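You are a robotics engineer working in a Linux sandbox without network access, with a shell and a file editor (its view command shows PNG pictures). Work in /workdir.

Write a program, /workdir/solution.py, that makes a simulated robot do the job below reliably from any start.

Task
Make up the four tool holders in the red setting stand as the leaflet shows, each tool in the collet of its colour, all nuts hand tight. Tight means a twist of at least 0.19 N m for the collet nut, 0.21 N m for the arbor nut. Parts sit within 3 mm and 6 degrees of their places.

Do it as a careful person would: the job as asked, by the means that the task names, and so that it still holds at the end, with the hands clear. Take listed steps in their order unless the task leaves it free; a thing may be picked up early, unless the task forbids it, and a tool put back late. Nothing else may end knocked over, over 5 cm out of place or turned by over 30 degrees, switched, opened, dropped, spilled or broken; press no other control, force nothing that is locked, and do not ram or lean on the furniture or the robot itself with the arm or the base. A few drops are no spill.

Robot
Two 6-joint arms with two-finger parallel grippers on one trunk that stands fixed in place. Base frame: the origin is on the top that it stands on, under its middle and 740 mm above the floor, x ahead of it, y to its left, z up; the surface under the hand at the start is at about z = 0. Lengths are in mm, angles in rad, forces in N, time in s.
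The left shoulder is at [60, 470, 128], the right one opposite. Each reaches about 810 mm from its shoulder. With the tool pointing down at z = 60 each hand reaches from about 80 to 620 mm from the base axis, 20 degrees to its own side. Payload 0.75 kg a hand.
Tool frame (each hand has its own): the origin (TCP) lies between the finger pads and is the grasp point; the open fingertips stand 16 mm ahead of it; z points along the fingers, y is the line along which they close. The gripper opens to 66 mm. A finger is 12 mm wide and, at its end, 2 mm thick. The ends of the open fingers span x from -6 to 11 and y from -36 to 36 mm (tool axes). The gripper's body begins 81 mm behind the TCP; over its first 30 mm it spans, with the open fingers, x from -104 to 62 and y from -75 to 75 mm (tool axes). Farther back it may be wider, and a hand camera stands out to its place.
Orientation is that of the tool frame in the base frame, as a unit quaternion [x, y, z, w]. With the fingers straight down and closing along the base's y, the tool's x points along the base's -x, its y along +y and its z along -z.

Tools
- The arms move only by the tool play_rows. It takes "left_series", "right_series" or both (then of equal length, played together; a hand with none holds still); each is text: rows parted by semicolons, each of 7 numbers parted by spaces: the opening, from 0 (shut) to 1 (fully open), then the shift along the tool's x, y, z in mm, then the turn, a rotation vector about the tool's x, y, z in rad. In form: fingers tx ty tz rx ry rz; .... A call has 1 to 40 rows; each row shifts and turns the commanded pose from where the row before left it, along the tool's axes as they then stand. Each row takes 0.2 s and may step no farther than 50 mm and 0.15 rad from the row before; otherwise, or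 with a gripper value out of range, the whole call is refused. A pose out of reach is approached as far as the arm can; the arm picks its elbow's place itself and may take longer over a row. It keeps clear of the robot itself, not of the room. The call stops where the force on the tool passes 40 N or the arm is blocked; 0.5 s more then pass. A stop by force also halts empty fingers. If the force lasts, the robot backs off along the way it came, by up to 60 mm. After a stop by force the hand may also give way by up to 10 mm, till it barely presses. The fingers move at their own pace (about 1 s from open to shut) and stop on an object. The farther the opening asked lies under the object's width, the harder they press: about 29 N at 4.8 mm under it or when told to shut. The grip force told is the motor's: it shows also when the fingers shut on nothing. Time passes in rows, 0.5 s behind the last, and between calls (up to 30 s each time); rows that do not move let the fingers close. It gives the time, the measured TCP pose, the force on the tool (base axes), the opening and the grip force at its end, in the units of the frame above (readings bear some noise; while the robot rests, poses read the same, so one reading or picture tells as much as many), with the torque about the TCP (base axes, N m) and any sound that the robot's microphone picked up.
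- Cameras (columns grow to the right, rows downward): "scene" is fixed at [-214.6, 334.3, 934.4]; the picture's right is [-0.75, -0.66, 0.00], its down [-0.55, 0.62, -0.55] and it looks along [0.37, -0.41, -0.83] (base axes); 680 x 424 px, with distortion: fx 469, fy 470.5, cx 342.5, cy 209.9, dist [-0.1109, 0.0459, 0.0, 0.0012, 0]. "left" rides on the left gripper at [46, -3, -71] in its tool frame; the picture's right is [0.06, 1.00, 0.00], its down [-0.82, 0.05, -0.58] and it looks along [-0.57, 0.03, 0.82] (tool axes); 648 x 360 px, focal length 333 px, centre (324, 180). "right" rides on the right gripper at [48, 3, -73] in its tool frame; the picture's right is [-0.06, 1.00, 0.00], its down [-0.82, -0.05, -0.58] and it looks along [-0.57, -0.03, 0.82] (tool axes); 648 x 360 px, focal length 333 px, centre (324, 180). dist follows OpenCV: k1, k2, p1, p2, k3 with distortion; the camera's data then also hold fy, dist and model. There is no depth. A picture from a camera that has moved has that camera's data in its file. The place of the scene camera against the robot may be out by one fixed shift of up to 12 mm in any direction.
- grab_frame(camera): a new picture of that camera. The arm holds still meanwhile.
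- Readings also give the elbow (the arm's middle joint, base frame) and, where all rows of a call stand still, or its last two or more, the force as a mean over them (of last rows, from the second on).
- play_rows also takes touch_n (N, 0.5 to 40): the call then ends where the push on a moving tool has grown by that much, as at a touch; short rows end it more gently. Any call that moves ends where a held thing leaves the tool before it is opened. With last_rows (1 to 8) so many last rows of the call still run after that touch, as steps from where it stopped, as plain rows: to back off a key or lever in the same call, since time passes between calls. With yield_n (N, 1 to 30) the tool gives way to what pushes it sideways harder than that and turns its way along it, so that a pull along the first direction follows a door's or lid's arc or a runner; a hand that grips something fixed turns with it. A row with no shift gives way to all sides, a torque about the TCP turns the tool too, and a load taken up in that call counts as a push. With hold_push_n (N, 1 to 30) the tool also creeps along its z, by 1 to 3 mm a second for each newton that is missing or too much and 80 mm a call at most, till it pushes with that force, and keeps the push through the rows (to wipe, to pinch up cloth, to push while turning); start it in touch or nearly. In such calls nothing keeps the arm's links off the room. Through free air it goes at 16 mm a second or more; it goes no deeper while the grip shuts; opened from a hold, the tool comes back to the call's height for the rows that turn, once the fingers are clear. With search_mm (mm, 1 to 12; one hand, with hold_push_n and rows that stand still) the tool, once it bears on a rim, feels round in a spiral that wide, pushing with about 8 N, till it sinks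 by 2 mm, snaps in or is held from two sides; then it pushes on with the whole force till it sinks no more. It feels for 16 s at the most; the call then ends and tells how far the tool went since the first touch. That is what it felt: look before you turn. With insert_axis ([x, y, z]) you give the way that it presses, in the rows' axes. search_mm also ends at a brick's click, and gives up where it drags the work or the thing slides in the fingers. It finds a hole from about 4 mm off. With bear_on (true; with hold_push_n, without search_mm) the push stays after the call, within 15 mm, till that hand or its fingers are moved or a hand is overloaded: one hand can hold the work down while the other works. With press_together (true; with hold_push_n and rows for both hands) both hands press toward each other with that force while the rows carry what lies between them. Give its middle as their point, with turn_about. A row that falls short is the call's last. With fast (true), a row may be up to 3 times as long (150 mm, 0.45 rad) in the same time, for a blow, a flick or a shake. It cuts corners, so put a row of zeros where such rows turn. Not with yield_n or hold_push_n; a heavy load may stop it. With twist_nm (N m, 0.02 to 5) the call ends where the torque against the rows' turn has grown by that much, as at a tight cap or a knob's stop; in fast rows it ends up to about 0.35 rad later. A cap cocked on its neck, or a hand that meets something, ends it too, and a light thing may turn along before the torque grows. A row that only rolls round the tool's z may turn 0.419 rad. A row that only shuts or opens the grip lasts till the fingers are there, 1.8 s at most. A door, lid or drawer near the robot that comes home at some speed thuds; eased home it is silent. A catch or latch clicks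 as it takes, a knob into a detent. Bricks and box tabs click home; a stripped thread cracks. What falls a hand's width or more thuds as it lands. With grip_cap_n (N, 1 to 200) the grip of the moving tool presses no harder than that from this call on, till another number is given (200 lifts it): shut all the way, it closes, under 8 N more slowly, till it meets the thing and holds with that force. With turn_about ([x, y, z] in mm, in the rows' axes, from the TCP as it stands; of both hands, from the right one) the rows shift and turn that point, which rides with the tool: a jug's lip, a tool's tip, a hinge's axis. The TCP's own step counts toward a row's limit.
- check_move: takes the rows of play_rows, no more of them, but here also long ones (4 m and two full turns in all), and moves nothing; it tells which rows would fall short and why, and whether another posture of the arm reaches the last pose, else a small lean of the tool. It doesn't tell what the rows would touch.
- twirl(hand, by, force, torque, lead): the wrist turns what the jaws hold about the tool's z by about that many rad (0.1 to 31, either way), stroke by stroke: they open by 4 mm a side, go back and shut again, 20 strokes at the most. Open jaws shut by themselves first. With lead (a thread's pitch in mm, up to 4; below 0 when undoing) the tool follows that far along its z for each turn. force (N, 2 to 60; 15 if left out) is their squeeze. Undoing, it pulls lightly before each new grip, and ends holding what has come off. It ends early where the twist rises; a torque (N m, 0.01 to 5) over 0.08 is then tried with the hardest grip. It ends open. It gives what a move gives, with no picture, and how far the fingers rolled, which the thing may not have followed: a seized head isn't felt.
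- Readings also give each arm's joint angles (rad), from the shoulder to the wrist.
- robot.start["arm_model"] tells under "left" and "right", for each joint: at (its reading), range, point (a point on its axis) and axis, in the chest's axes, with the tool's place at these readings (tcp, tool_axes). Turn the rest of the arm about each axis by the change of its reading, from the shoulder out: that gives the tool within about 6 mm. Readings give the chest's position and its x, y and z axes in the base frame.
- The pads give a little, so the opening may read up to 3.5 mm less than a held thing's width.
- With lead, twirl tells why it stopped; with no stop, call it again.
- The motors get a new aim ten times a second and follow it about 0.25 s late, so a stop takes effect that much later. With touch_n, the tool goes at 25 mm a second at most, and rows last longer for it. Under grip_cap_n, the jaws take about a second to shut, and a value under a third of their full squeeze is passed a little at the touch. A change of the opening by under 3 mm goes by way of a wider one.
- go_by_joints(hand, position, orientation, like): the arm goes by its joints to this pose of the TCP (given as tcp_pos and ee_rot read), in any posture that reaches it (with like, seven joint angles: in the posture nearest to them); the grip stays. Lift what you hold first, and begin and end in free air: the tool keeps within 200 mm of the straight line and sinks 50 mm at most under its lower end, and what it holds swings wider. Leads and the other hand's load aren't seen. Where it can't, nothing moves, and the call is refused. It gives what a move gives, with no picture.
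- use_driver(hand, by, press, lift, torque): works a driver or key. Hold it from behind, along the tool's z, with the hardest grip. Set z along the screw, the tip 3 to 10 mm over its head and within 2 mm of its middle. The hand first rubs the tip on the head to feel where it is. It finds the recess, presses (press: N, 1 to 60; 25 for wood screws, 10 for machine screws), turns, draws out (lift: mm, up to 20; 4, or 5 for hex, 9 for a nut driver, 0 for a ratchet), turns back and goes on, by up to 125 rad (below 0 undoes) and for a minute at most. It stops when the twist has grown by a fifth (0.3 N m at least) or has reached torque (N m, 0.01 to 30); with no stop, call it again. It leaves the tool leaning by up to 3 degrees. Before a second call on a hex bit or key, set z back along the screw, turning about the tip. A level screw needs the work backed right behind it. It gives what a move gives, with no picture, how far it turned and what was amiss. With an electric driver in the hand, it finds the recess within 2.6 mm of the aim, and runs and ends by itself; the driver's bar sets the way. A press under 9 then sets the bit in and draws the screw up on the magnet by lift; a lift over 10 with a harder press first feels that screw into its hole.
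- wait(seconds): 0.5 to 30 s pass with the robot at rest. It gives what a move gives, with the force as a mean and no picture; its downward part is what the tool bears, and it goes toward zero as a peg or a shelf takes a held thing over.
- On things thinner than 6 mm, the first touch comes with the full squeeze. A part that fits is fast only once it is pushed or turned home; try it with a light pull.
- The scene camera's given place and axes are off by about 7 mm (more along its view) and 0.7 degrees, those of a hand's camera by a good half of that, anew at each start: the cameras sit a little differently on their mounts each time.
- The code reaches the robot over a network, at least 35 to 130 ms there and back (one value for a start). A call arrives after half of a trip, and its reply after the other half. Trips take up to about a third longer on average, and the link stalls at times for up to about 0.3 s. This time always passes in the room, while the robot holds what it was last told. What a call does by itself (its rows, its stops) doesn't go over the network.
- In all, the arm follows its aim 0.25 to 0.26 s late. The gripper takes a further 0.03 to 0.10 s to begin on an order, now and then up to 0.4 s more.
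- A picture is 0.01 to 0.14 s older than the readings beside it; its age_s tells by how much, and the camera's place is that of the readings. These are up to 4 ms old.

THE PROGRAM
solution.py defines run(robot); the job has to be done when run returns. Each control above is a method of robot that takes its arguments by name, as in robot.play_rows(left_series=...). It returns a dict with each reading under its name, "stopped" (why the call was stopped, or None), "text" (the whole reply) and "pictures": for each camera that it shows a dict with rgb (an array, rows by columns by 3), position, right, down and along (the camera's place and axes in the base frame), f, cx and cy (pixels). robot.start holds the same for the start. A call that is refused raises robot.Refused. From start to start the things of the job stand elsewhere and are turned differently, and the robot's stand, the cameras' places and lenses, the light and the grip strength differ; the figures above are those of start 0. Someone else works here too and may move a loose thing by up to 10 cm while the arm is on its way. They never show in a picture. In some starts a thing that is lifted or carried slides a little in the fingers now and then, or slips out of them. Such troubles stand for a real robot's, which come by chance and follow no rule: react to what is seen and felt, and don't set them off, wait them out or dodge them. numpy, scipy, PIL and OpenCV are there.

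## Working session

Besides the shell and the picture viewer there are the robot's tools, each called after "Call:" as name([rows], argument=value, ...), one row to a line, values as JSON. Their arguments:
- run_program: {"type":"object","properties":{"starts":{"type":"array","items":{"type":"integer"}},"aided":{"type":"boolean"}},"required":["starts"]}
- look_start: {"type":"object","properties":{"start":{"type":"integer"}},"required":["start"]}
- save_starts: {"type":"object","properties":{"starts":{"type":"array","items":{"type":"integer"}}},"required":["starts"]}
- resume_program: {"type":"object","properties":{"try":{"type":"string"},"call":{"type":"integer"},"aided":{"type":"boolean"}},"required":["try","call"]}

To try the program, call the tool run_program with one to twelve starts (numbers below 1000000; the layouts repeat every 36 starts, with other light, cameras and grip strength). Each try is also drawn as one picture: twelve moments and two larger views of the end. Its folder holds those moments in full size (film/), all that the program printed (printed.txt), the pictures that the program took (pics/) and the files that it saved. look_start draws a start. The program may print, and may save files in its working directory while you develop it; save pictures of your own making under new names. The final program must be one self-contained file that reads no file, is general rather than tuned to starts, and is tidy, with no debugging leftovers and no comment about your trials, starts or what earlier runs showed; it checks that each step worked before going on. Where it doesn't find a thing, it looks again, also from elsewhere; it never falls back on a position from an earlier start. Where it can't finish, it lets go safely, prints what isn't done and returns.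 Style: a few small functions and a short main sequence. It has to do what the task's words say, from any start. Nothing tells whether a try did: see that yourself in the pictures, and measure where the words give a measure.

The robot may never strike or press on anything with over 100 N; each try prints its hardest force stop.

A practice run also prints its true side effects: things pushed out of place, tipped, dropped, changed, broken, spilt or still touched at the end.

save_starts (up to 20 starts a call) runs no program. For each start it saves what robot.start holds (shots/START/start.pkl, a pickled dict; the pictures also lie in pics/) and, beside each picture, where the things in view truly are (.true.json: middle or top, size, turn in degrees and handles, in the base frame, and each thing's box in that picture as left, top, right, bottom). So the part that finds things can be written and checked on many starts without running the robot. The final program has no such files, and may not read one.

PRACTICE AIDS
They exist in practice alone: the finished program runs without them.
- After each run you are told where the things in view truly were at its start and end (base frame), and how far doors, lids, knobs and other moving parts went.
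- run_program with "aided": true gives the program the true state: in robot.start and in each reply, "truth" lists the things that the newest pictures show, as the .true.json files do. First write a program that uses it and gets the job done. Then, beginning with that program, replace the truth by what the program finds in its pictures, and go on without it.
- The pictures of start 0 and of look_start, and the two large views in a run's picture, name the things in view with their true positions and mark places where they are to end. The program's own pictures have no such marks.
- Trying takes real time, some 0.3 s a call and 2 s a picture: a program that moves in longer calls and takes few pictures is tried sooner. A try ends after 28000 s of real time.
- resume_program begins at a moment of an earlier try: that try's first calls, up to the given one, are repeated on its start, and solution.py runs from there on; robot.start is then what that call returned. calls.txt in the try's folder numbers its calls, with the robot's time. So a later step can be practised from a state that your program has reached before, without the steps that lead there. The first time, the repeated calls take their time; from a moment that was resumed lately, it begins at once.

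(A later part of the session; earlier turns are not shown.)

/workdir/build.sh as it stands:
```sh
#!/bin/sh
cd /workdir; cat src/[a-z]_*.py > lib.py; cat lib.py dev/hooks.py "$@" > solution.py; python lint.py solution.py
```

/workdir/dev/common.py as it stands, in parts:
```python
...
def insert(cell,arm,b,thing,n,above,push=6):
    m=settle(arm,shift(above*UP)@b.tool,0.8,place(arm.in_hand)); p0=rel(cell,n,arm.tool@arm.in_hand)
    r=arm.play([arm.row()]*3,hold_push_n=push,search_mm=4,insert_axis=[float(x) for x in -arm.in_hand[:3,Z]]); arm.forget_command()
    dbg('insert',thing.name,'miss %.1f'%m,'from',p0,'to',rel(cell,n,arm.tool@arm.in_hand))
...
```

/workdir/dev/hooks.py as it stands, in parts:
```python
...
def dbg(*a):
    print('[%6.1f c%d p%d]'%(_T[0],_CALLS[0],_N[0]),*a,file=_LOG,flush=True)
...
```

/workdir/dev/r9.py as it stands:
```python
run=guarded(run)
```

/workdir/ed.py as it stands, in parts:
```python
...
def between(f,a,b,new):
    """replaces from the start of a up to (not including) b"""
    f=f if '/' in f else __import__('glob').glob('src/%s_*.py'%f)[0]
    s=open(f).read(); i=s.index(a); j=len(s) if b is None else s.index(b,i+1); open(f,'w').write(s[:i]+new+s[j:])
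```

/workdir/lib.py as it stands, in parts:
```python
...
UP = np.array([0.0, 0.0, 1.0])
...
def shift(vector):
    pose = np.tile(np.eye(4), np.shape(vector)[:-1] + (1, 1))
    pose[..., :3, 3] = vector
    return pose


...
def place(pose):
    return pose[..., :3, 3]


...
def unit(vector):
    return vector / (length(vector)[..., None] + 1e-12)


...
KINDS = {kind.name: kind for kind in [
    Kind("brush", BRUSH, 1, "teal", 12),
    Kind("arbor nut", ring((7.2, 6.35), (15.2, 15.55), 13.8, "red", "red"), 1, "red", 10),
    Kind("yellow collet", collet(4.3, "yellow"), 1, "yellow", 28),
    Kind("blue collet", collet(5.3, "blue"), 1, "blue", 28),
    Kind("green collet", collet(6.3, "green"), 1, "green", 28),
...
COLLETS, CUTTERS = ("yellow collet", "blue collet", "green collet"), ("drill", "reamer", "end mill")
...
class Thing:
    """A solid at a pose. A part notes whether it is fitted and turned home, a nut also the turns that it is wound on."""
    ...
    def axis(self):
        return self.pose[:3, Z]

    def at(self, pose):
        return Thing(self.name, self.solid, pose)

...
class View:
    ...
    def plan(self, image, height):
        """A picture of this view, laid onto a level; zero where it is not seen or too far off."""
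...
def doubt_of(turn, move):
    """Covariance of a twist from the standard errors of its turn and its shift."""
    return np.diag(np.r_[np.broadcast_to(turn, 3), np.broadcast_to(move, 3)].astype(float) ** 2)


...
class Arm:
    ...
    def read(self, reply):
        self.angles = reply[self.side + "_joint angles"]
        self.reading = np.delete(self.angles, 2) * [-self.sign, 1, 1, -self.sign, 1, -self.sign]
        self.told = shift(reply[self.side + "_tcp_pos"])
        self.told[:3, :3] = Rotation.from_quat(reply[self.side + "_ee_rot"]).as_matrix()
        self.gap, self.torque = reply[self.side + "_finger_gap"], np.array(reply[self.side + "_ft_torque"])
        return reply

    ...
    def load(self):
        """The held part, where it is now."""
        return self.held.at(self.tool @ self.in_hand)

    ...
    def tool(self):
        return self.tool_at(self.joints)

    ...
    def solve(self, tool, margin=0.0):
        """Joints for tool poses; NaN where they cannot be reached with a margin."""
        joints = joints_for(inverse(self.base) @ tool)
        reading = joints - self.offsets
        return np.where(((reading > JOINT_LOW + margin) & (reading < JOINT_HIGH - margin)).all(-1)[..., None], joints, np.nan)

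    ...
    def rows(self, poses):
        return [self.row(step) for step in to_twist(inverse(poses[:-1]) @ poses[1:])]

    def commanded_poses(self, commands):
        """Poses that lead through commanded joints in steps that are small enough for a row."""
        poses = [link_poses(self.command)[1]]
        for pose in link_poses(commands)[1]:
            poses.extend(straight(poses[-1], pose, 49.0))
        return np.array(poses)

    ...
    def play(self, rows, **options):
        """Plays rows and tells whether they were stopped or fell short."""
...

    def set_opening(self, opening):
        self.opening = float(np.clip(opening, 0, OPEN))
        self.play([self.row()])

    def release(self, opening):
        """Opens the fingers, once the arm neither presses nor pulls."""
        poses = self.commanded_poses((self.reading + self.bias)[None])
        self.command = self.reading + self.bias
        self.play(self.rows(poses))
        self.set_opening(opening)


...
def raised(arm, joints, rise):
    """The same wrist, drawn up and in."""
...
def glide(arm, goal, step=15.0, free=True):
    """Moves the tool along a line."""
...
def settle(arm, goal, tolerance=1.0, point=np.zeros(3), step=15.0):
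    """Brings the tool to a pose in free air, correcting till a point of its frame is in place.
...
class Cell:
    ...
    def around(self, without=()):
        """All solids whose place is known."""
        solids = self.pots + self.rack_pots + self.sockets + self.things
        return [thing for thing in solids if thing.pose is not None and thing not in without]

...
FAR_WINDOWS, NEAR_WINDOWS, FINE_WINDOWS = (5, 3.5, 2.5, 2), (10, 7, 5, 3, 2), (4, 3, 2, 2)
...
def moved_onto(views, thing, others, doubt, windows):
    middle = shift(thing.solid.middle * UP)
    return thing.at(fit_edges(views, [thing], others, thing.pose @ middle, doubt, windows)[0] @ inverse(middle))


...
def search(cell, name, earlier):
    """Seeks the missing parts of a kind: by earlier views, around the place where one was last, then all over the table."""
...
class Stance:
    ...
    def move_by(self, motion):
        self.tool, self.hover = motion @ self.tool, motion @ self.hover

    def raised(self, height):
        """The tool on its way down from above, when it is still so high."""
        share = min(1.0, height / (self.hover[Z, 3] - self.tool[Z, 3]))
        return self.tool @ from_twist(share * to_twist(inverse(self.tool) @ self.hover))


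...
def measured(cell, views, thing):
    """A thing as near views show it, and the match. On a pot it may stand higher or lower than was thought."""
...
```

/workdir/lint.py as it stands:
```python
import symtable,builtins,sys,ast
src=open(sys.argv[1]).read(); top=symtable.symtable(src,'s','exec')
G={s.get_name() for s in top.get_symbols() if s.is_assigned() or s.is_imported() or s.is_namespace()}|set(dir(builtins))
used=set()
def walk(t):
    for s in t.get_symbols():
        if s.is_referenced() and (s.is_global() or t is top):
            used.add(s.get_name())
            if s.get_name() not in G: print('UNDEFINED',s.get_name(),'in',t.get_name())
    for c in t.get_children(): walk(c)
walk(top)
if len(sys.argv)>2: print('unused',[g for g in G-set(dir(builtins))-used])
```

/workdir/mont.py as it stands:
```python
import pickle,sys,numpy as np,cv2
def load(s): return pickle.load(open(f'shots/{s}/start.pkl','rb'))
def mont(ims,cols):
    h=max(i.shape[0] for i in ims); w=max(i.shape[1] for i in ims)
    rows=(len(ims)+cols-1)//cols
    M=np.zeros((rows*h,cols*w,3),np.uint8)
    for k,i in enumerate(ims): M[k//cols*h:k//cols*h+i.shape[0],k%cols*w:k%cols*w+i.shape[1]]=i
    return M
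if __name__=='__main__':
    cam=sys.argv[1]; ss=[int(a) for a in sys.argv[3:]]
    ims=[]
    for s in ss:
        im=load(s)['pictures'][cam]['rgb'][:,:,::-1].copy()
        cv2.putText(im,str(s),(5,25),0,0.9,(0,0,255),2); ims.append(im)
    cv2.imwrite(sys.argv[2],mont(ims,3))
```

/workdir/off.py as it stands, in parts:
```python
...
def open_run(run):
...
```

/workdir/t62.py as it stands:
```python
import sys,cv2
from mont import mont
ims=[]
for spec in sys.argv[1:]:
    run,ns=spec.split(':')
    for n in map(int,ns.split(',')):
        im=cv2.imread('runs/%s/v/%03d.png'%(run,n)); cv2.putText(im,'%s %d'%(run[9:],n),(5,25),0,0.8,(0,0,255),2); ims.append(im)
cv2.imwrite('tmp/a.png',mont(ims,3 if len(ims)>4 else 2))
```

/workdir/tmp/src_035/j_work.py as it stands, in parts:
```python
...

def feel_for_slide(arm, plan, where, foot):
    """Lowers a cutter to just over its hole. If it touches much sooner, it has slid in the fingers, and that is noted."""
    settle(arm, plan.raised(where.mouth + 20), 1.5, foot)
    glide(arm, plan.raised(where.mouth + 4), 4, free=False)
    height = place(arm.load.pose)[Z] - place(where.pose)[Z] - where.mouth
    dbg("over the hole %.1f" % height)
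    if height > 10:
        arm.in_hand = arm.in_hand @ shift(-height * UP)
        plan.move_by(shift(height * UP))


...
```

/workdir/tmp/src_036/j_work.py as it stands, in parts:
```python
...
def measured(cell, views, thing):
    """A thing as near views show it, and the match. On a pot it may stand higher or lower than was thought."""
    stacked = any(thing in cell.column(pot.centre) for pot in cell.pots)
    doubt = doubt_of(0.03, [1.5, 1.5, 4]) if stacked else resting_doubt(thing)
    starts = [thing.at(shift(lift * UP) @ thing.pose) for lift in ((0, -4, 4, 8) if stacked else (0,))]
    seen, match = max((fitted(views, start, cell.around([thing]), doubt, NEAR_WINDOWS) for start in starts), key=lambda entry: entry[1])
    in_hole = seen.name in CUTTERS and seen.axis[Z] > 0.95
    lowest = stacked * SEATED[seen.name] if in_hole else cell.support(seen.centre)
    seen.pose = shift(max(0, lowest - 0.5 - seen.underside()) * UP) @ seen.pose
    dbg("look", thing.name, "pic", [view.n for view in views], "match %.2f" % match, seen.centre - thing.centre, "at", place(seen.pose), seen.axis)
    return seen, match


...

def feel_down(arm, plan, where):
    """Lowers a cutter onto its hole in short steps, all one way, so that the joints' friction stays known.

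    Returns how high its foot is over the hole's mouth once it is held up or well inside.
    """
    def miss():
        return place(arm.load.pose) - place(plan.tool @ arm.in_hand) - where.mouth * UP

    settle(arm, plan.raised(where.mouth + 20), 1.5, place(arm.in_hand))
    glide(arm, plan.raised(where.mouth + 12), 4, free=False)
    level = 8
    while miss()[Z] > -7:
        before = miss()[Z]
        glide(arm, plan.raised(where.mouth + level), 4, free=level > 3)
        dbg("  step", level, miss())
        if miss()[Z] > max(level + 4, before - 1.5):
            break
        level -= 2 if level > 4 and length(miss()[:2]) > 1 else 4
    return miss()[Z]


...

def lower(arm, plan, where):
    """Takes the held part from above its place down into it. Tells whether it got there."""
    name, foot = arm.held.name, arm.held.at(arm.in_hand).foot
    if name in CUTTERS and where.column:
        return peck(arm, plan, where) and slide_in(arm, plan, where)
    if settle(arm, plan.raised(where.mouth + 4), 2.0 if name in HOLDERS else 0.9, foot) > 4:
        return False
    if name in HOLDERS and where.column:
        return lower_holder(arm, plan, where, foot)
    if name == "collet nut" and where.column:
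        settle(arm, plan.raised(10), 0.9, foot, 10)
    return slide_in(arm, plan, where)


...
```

```bash
cd /workdir && cat > t128.py <<'E'
import re,glob,sys
import numpy as np
np.set_printoptions(suppress=True,precision=1,linewidth=200)
seqs=[]
for d in sorted(glob.glob('runs/%s_start*'%sys.argv[1])):
    cur=[]
    for l in open(d+'/log.txt'):
        m=re.search(r'gripped (drill|reamer|end mill) (\w+) h (\d+) tilt (-?\d+)',l)
        if m: tilt=int(m[4])
        m=re.search(r' step (-?\d+) \[(.*)\]',l)
        if m: cur.append((int(m[1]),np.array(m[2].split(),float)))
        if ' peck ' in l: seqs.append((d[-3:],tilt,cur)); cur=[]
for k in range(4):
    lag=np.array([s[2][k][1][2]-s[2][k][0] for s in seqs if len(s[2])>k and s[2][k][0]>=0]); lat=np.array([np.hypot(*s[2][k][1][:2]) for s in seqs if len(s[2])>k and s[2][k][0]>=0])
    print(k,len(lag),'lag',np.percentile(lag,[0,10,50,90,100]),'lat',np.percentile(lat,[10,50,75,90,100]))
for s in seqs[:70:3]: print(s[0],s[1],' '.join('%d:%.1f/%.1f'%(l,m[2],np.hypot(*m[:2])) for l,m in s[2]))
E
python t128.py 036
cat > t129.py <<'E'
import re,glob,sys
import numpy as np
np.set_printoptions(suppress=True,precision=2,linewidth=200)
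out=[]
for d in sorted(glob.glob('runs/03[3-6]_start*')):
    L=open(d+'/log.txt').read().splitlines()
    for i,l in enumerate(L):
        m=re.search(r'PLAN (drill|reamer|end mill) .* from \[(.*?)\]',l)
        if m and 45<float(m[2].split()[2])<62:
            before=[x for x in L[i-4:i] if ' look ' in x][-1]; after=[x for x in L[i:i+3] if ' look ' in x]
            if not after: continue
            f=lambda x:(float(re.search(r'match ([\d.]+)',x)[1]),np.array(re.findall(r'\[([^\]]*)\]',x)[-1].split(),float),np.array(re.findall(r'\[([^\]]*)\]',x)[-3].split(),float))
            out.append((f(before),f(after[0])))
t0=np.array([np.degrees(np.hypot(*o[0][1][:2])) for o in out]); t1=np.array([np.degrees(np.hypot(*o[1][1][:2])) for o in out]); m1=np.array([o[1][0] for o in out])
print(len(out),np.percentile(t0,[25,50,75,90,100]),np.percentile(t1,[25,50,75,90,100]),np.percentile(m1,[0,10,25,50,75]))
print(np.percentile([np.hypot(*o[1][2][:2]) for o in out],[25,50,75,90,100]))
E
python t129.py
```

```text
0 58 lag [-7.2 -3.2 -0.7  1.3  2.8] lat [0.5 1.2 1.7 2.3 3.2]
1 58 lag [-4.7 -2.  -0.2  2.1  4.2] lat [0.5 1.1 1.4 1.7 2.8]
2 57 lag [-5.3 -2.1 -0.2  1.5  3.8] lat [0.3 1.  1.4 1.8 3.1]
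3 19 lag [-0.9 -0.5 -0.1  1.3  2. ] lat [0.2 0.8 1.3 1.7 2.6]
102 24 8:10.3/0.6 4:-0.7/0.8 0:-0.2/1.4 -4:-6.2/1.1 -8:-8.0/0.7
103 -36 8:10.2/1.7 6:6.2/1.1 4:2.7/0.9 0:-0.5/0.1 -4:-0.2/0.5 -8:-1.0/2.2
103 -36 8:6.3/3.2 6:6.3/1.3 4:2.0/1.4 0:-0.1/1.3 -4:-1.1/1.3 -8:-0.5/1.0
103 -36 8:4.9/0.9 4:3.9/1.8 0:-1.0/1.0 -4:-0.6/1.4 -8:-1.2/1.8
103 -36 8:10.2/1.0 4:3.5/2.2 0:-0.2/1.4 -4:-8.0/2.0
103 0 8:6.8/1.0 4:3.5/1.2 0:1.5/0.8 -4:-5.4/0.1 -8:-8.1/0.9
104 -48 8:9.1/1.5 6:4.1/0.7 2:-0.0/3.1 -2:0.1/1.9 -6:-1.1/0.8
104 -48 8:8.9/0.2 4:5.1/0.8 0:3.8/0.3 -4:0.7/0.6 -8:0.2/1.5
104 -36 8:10.8/1.9 6:1.7/1.3 4:0.8/1.6 0:-0.1/1.0 -4:-4.2/0.7 -8:-9.1/0.1
105 24 8:8.9/1.0 4:2.4/0.6 0:1.6/0.5 -4:0.4/1.2
105 24 8:7.5/1.8 6:3.8/0.6 2:2.7/0.8 -2:-0.6/0.5 -6:-0.1/1.3
105 12 8:7.7/0.6 4:4.6/1.0 0:1.2/1.2 -4:-4.7/1.0 -8:-8.6/0.8
106 -48 8:10.5/1.5 6:2.0/1.6 4:4.3/1.8 0:-0.1/1.5 -4:-2.0/1.2 -8:-10.3/1.4
107 0 8:7.4/0.9 4:2.4/1.5 0:-0.4/0.3 -4:-5.2/0.6 -8:-8.5/0.7
107 -36 8:8.8/1.6 6:6.7/0.9 2:0.3/0.5 -2:-4.6/0.9 -6:-6.2/0.2 -10:-8.3/0.3
108 -48 8:3.3/1.5 6:7.4/1.4 4:2.2/1.2 0:0.3/1.1 -4:-2.2/1.5 -8:-3.6/0.4
108 12 8:8.3/0.1 4:3.4/1.4 0:2.5/0.7 -4:-4.1/0.9 -8:-6.6/0.5 -12:-10.8/0.6
t92 0 8:6.0/0.9 4:4.5/0.6 0:-1.3/0.9 -4:-3.6/1.0 -8:-7.6/0.5
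t93 12 8:4.5/3.2 6:6.7/2.1 4:4.5/1.8 0:2.0/0.8 -4:-6.0/0.7 -8:-8.7/1.1
t97 12 8:5.1/1.1 6:6.1/0.4 2:2.5/0.7 -2:-0.9/1.4 -6:-5.5/1.5 -10:-10.5/0.9
116 [0.   0.57 0.81 1.28 2.07] [0.57 0.57 1.15 1.72 2.36] [0.   0.14 0.27 0.38 0.41]
[0.2  0.4  1.05 1.94 3.75]
```

```bash
cd /workdir && python t62.py 036_start103:149,151,152 036_start104:106
```

```text
(no output)
```

View /workdir/tmp/a.png

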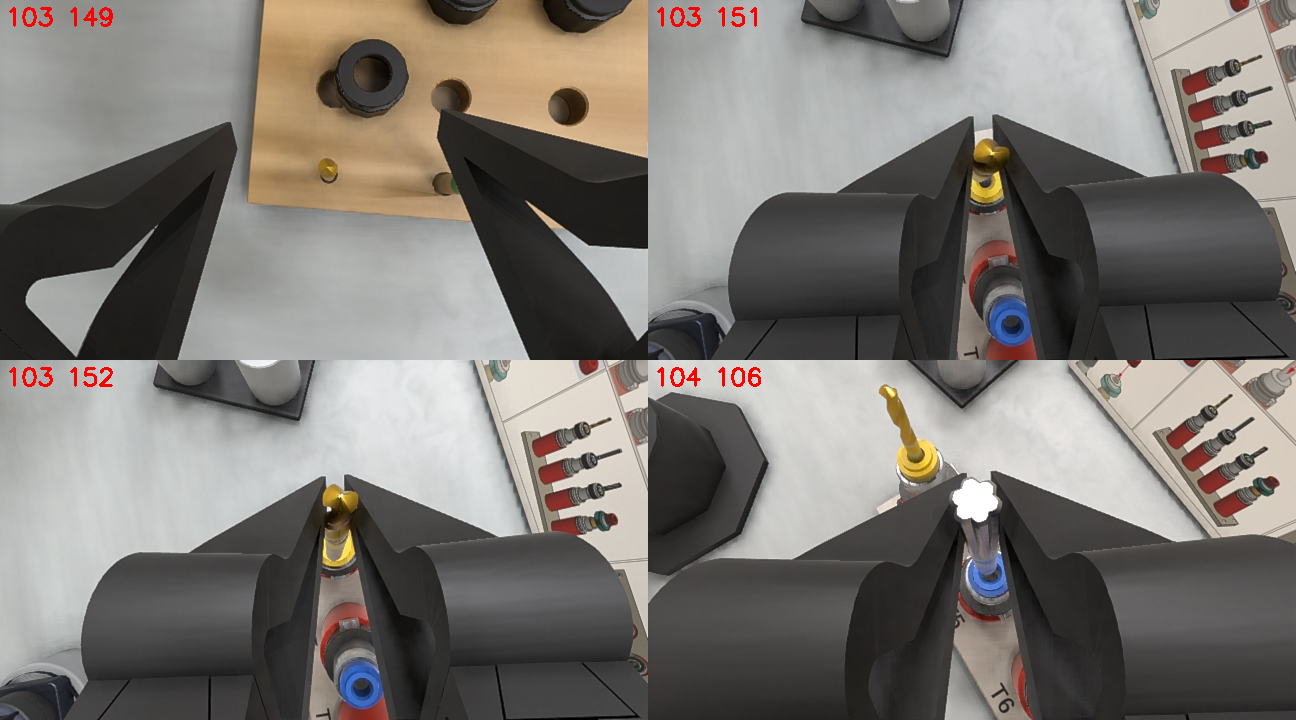

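```bash
cd /workdir && cat > tmp/e95.py <<'E'
import sys; sys.path.insert(0,'.'); from ed import *
between('j','def feel_down','def lower(arm','''def over_mouth(arm, where):
    return place(arm.load.pose)[Z] - place(where.pose)[Z] - where.mouth


def feel_for_slide(arm, plan, where, foot):
    """Lowers a cutter to just over its hole. If it touches much sooner, it has slid in the fingers, and that is noted."""
    settle(arm, plan.raised(where.mouth + 20), 1.5, foot)
    glide(arm, plan.raised(where.mouth + 4), 4, free=False)
    height = over_mouth(arm, where)
    dbg("over the hole %.1f" % height)
    if height > 10:
        arm.in_hand = arm.in_hand @ shift(-height * UP)
        plan.move_by(shift(height * UP))


def sinks_in(arm, where):
    """Presses a cutter on, as long as it gives way. Tells whether it got well into its hole."""
    before = np.inf
    while -7 < over_mouth(arm, where) < before - 1.2:
        before = over_mouth(arm, where)
        dbg("  step 0", [before])
        arm.press_on(-4 * UP)
    return over_mouth(arm, where) <= -7


def peck(arm, plan, where, foot):
    """Tries a cutter on its hole at spots around the aim. It is lifted in between, since rubbing would swing it in the fingers."""
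    ahead = unit(np.cross(plan.tool[:3, Y], UP))
    for out, aside in ((0, 0), (1.7, 0), (-1.7, 0), (0, 1.5), (0, -1.5), (3.2, 0), (-3.2, 0)):
        aim = shift(out * ahead + aside * plan.tool[:3, Y])
        settle(arm, aim @ plan.raised(where.mouth + 5), 0.9, foot)
        glide(arm, aim @ plan.raised(where.mouth - 8), 3, free=False)
        if sinks_in(arm, where):
            dbg("peck", out, aside, place(arm.load.pose) - place(plan.tool @ arm.in_hand))
            plan.move_by(aim)
            return True
        dbg("peck", out, aside, place(arm.load.pose) - place(plan.tool @ arm.in_hand))
    return False


''')
sub('j','''        return peck(arm, plan, where) and''','''        feel_for_slide(arm, plan, where, foot)
        return peck(arm, plan, where, foot) and''')
sub('d','''    def set_opening(self, opening):''','''    def play_to(self, command):
        poses, self.command = self.commanded_poses(command[None]), command
        self.play(self.rows(poses))

    def press_on(self, step):
        """Moves the command on by a short step of the tool, so that the joints keep the lead they have."""
        self.play_to(self.command + np.nan_to_num(self.solve(shift(step) @ self.tool) - self.joints))

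    def set_opening(self, opening):''')
sub('d','''        poses = self.commanded_poses((self.reading + self.bias)[None])
        self.command = self.reading + self.bias
        self.play(self.rows(poses))
        self.set_opening(opening)''','''        self.play_to(self.reading + self.bias)
        self.set_opening(opening)''')
sub('j','''    in_hole = seen.name in CUTTERS and seen.axis[Z] > 0.95
''','''    in_hole = seen.name in CUTTERS and seen.axis[Z] > 0.95
    if in_hole and not stacked and seen.axis[Z] > np.cos(0.05):   # so slight a lean is mostly an error of the fit
        upright = seen.at(shift(seen.mark - KINDS[seen.name].mark_height * UP))
        seen = moved_onto(views, upright, cell.around([thing]), doubt_of(0.003, [2, 2, 1]), FINE_WINDOWS)
''')
E
python tmp/e95.py && ./build.sh dev/r9.py && sed -n '/^def measured/,/^def end_for/p' src/j_work.py; cat t36.py | head -30; sed -n '/^def true_thing/,/^def /p' off.py
```

```text
UNDEFINED self in top
UNDEFINED self in top
UNDEFINED points in top
def measured(cell, views, thing):
    """A thing as near views show it, and the match. On a pot it may stand higher or lower than was thought."""
    stacked = any(thing in cell.column(pot.centre) for pot in cell.pots)
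    doubt = doubt_of(0.03, [1.5, 1.5, 4]) if stacked else resting_doubt(thing)
    starts = [thing.at(shift(lift * UP) @ thing.pose) for lift in ((0, -4, 4, 8) if stacked else (0,))]
    seen, match = max((fitted(views, start, cell.around([thing]), doubt, NEAR_WINDOWS) for start in starts), key=lambda entry: entry[1])
    in_hole = seen.name in CUTTERS and seen.axis[Z] > 0.95
    if in_hole and not stacked and seen.axis[Z] > np.cos(0.05):   # so slight a lean is mostly an error of the fit
        upright = seen.at(shift(seen.mark - KINDS[seen.name].mark_height * UP))
        seen = moved_onto(views, upright, cell.around([thing]), doubt_of(0.003, [2, 2, 1]), FINE_WINDOWS)
    lowest = stacked * SEATED[seen.name] if in_hole else cell.support(seen.centre)
    seen.pose = shift(max(0, lowest - 0.5 - seen.underside()) * UP) @ seen.pose
    dbg("look", thing.name, "pic", [view.n for view in views], "match %.2f" % match, seen.centre - thing.centre, "at", place(seen.pose), seen.axis)
    return seen, match


def end_for_end(thing):
from off import *
import lib,sys
lib.dbg=lambda *a:None
def prep(run):
    cell,views=open_run(run)
    n=int(re.search(r' p(\d+)\] CHECKPOINT',open('runs/%s/log.txt'%run).read())[1]) if run>'012' else len(views)
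    views=[v for v in views[:n] if v.gap>60]; note_fixtures(cell,views); return cell,views
if __name__=='__main__':
  for run in sys.argv[1:]:
    cell,views=prep(run); T=[t for t in true_things(int(run.split('start')[1])%36) if t.name in HOLDERS]
    for name in HOLDERS:
        F=candidates(cell,views,KINDS[name])
        def lab(t):
            d=min([(length(t.centre-o.centre),i) for i,o in enumerate(T)]); o=T[d[1]]; return '%s%d:%.0f'%(o.name[0],d[1],d[0]) if d[0]<40 else 'x'
        print(run,name,*['%.2f(%s)'%(m,lab(t)) for t,m in F[:7]])
def cached(run):
    f='tmp/fix_%s.pkl'%run
    cell,views=open_run(run)
    m=re.search(r' p(\d+)\] CHECKPOINT',open('runs/%s/log.txt'%run).read()); n=int(m[1]) if m and run>'012' else len(views)
    sv=[v for v in views[:n] if v.gap>60]
    if not os.path.exists(f):
        note_fixtures(cell,sv); pickle.dump((cell.board,cell.slabs,[t.pose for t in cell.sockets],[t.pose for t in cell.rack_pots]),open(f,'wb'))
    cell.board,cell.slabs,a,b=pickle.load(open(f,'rb')); cell.sockets=[Thing("socket",socket(6),p) for p in a]; cell.rack_pots=[Thing('rack',RACK_POT,p) for p in b]; cell.surveyed=True
    return cell,sv,views
def true_thing(t):
    so=KINDS[NM.get(t['name'],t['name'])].solid; a,b=np.radians([t['yaw'],t['tilt']]); ax=np.array([np.cos(a)*np.sin(b),np.sin(a)*np.sin(b),np.cos(b)])
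    return Thing(NM.get(t['name'],t['name']),so,pointing(np.array(t['centre'])-so.middle*ax,ax))
def true_things(s): return [true_thing(t) for t in truth(s) if NM.get(t['name'],t['name']) in KINDS]
```

```bash
cd /workdir && cat > t130.py <<'E'
from t36 import *
import glob
np.set_printoptions(suppress=True,precision=2,linewidth=200)
for d in sorted(glob.glob('runs/036_start*')):
    run=d[5:]; cell,views=open_run(run); byn={v.n:v for v in views}
    L=open(d+'/log.txt').read().splitlines()
    for i,l in enumerate(L):
        m=re.search(r'PLAN (drill|reamer|end mill) .* from \[(.*?)\]',l)
        if m and 45<float(m[2].split()[2])<62:
            after=[x for x in L[i:i+3] if ' look ' in x]
            if not after: continue
            pics=[int(k) for k in re.search(r'pic \[(.*?)\]',after[0])[1].split(',')]
            c=np.array(m[2].split(),float); so=KINDS[m[1]].solid
            t=Thing(m[1],so,shift(c-so.middle*UP)); cell.things=[t]
            a=measured(cell,[byn[pics[0]]],t)[0]; t.pose=a.pose
            b,mb=measured(cell,[byn[p] for p in pics],t)
            tilt=re.search(r'tilt (-?\d+)',[x for x in L[i:i+8] if 'gripped' in x][0])[1]
            print(run,m[1],tilt,'first',a.centre-c,'both',b.centre-a.centre,b.axis,'%.2f'%mb,'| old',re.sub(' +',' ',after[0].split('match')[1]))
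E
python t130.py | cut -c1-220
```

```text
036_start102 drill 24 first [ 0.57 -0.01 -0.08] both [ 0.31  0.03 -0.22] [0. 0. 1.] 0.39 | old  0.42 [ 0.36 0.01 -0.16] at [ 452.23 -465.27 8.07] [0.01 0. 1. ]
036_start102 reamer 0 first [ 0.26  0.12 -0.25] both [ 0.49 -0.13 -0.42] [ 0. -0.  1.] 0.35 | old  0.37 [ 0.37 -0.1 -0.34] at [ 452.39 -320.79 7.62] [ 0.02 -0. 1. ]
036_start102 end mill 0 first [-0.   -0.37 -0.21] both [0.26 2.2  1.78] [ 0. -0.  1.] 0.32 | old  0.36 [0.13 1.54 1.24] at [ 452. -392.77 8.94] [ 0.01 -0. 1. ]
036_start103 drill -36 first [ 0.01 -0.05 -0.05] both [ 0.17 -0.16  0.4 ] [-0. -0.  1.] 0.06 | old  0.07 [ 0.28 -0.28 0.32] at [ 449.57 -413.51 8.69] [ 0.02 -0.03 1. ]
036_start103 reamer 12 first [ 0.48  0.18 -0.56] both [ 1.3   0.36 -0.91] [ 0. -0.  1.] 0.43 | old  0.46 [ 0.75 0.18 -0.72] at [ 451.49 -272.03 7.07] [0.01 0. 1. ]
036_start103 end mill 0 first [ 0.15 -0.35 -0.39] both [-0.17  0.52  0.45] [0. 0. 1.] 0.36 | old  0.41 [-0.04 0.15 0.05] at [ 450.94 -344.59 8.04] [0. 0. 1.]
036_start104 drill -36 first [ 0.02 -0.11 -0.12] both [-0.14  0.11  0.13] [-0. -0.  1.] 0.09 | old  0.10 [0. 0.01 0.01] at [ 337.97 -339.67 7.78] [-0.01 -0. 1. ]
036_start104 reamer -48 first [ 0.3  -0.22 -0.38] both [-0.32  0.29  0.36] [-0. -0.  1.] 0.21 | old  0.22 [-0.14 0.08 0.12] at [ 375.79 -201.18 8.1 ] [-0.02 0. 1. ]
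036_start104 end mill -36 first [-0.34 -0.01 -0.4 ] both [0.18 0.03 0.1 ] [0. 0. 1.] 0.10 | old  0.11 [-0.21 0.01 -0.22] at [ 354.86 -270.27 7.63] [0. 0. 1.]
036_start105 drill -48 first [ 0.08 -0.12 -0.27] both [ 1.   -1.09 -0.94] [-0. -0.  1.] 0.23 | old  0.26 [ 0.79 -0.92 -0.56] at [ 422.65 -357.93 7.08] [-0.01 -0.01 1. ]
036_start105 reamer 24 first [-0.33  0.34 -0.6 ] both [-0.09  0.08 -0.27] [ 0. -0.  1.] 0.30 | old  0.37 [-0.52 0.55 -0.72] at [ 418.66 -213.84 6.95] [ 0.01 -0. 1. ]
036_start105 end mill 12 first [ 0.33  0.13 -0.42] both [ 0.59  0.09 -0.55] [ 0. -0.  1.] 0.36 | old  0.39 [ 0.51 0.12 -0.46] at [ 422.74 -284.7 7.4 ] [-0. -0.01 1. ]
036_start106 drill -36 first [ 0.01 -0.24 -0.3 ] both [-0.05  1.66 -1.02] [0. 0. 1.] 0.08 | old  0.07 [ 0.01 0.07 -0.04] at [ 445.31 -284.53 7.71] [ 0.01 -0.02 1. ]
036_start106 reamer -48 first [ 0.02  0.01 -0.21] both [ 0.05  1.73 -0.79] [ 0. -0.  1.] 0.21 | old  0.21 [ 0.2 1.82 -0.5 ] at [ 446.35 -139.6 7.01] [ 0.01 -0.01 1. ]
036_start106 end mill 24 first [-0.36  0.12 -0.43] both [-1.44  1.58 -1.96] [0. 0. 1.] 0.37 | old  0.39 [-1.58 1.51 -0.74] at [ 445.94 -212.66 6.76] [-0. 0.02 1. ]
036_start107 drill -36 first [ 0.38 -0.37  0.11] both [-0.11  0.1   0.14] [0. 0. 1.] 0.19 | old  0.20 [-0.15 0.11 0.14] at [ 311.42 -338.93 8.18] [ 0.02 -0.01 1. ]
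036_start107 reamer -60 first [-0.29  0.85 -0.63] both [-0.03  0.05 -0.06] [ 0. -0.  1.] 0.37 | old  0.42 [-0.39 0.98 -0.63] at [ 355.19 -202.72 6.92] [ 0.01 -0.01 1. ]
036_start107 end mill -36 first [-0.21 -0.04 -0.47] both [-0.47 -0.16 -0.56] [ 0. -0.  1.] 0.22 | old  0.23 [-0.69 -0.16 -0.74] at [ 333.15 -269.06 6.84] [ 0.02 -0.01 1. ]
036_start108 drill -48 first [-0.02 -0.25 -0.03] both [-0.02  0.36  0.25] [0. 0. 1.] 0.22 | old  0.23 [-0.03 0.11 0.09] at [ 412.93 -369.8 7.85] [ 0. -0.01 1. ]
036_start108 reamer 24 first [ 0.14  0.14 -0.33] both [ 0.17  0.4  -0.46] [ 0. -0.  1.] 0.42 | old  0.44 [ 0.05 0.12 -0.19] at [ 406.03 -226.59 7.54] [0.02 0.02 1. ]
036_start108 end mill 12 first [ 0.07 -0.36 -0.5 ] both [-0.06 -0.08 -0.47] [-0. -0.  1.] 0.41 | old  0.45 [ 0.02 -0.37 -0.55] at [ 409.28 -298.48 7.39] [ 0. -0. 1.]
036_start92 drill -36 first [0.37 0.01 0.  ] both [-0.72 -0.01  0.43] [0. 0. 1.] 0.06 | old  0.11 [-0.22 0.03 0.22] at [ 425.52 -449.93 8.16] [0.01 0. 1. ]
036_start92 reamer 12 first [ 0.08 -0.05 -0.05] both [-1.22  1.22  1.37] [0. 0. 1.] 0.36 | old  0.38 [-0.89 0.92 0.62] at [ 428.19 -306.37 8.47] [0.01 0. 1. ]
036_start92 end mill 0 first [ 0.21 -0.19 -0.33] both [-1.68  1.7   1.49] [0. 0. 1.] 0.36 | old  0.41 [-1.39 1.41 1.09] at [ 427.22 -378.28 8.86] [-0.01 0.01 1. ]
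036_start93 drill -48 first [ 0.13  0.02 -0.13] both [-1.26 -0.45  0.88] [0. 0. 1.] 0.26 | old  0.27 [-1.08 -0.42 0.51] at [ 457.47 -362. 8.55] [0. 0. 1.]
036_start93 reamer -36 first [-0.    0.02  0.  ] both [ 0.22 -0.64  0.58] [-0.  0.  1.] 0.17 | old  0.18 [ 0.19 -0.55 0.45] at [ 455.18 -216.89 8.36] [-0. 0. 1.]
036_start93 end mill 12 first [ 0.27  0.26 -0.39] both [-0.22 -0.44  0.52] [ 0. -0.  1.] 0.41 | old  0.44 [ 0.01 -0.17 0.09] at [ 457.04 -289.55 7.99] [0.01 0. 1. ]
036_start97 drill -48 first [-0.14 -1.3   0.4 ] both [0.12 3.18 1.58] [-0. -0.  1.] 0.28 | old  0.27 [0.1 1.53 0.94] at [ 453.74 -394.44 9.37] [-0.01 -0.02 1. ]
036_start97 reamer 24 first [-0.09 -0.02  0.1 ] both [ 1.2  -1.17  0.54] [-0. -0.  1.] 0.38 | old  0.38 [ 1.19 -1.16 0.53] at [ 439.08 -250.37 8.89] [-0.01 -0. 1. ]
036_start97 end mill 12 first [-0.17  0.12 -0.  ] both [ 1.59 -3.22  1.5 ] [-0.  0.  1.] 0.41 | old  0.43 [ 1.42 -3.1 0.78] at [ 446.92 -322.57 9.06] [-0.01 0.01 1. ]
```

```bash
cd /workdir && rm -rf tmp/src_037 && cp -r src tmp/src_037 && ./build.sh dev/r9.py
```

```text
UNDEFINED self in top
UNDEFINED self in top
UNDEFINED points in top
```

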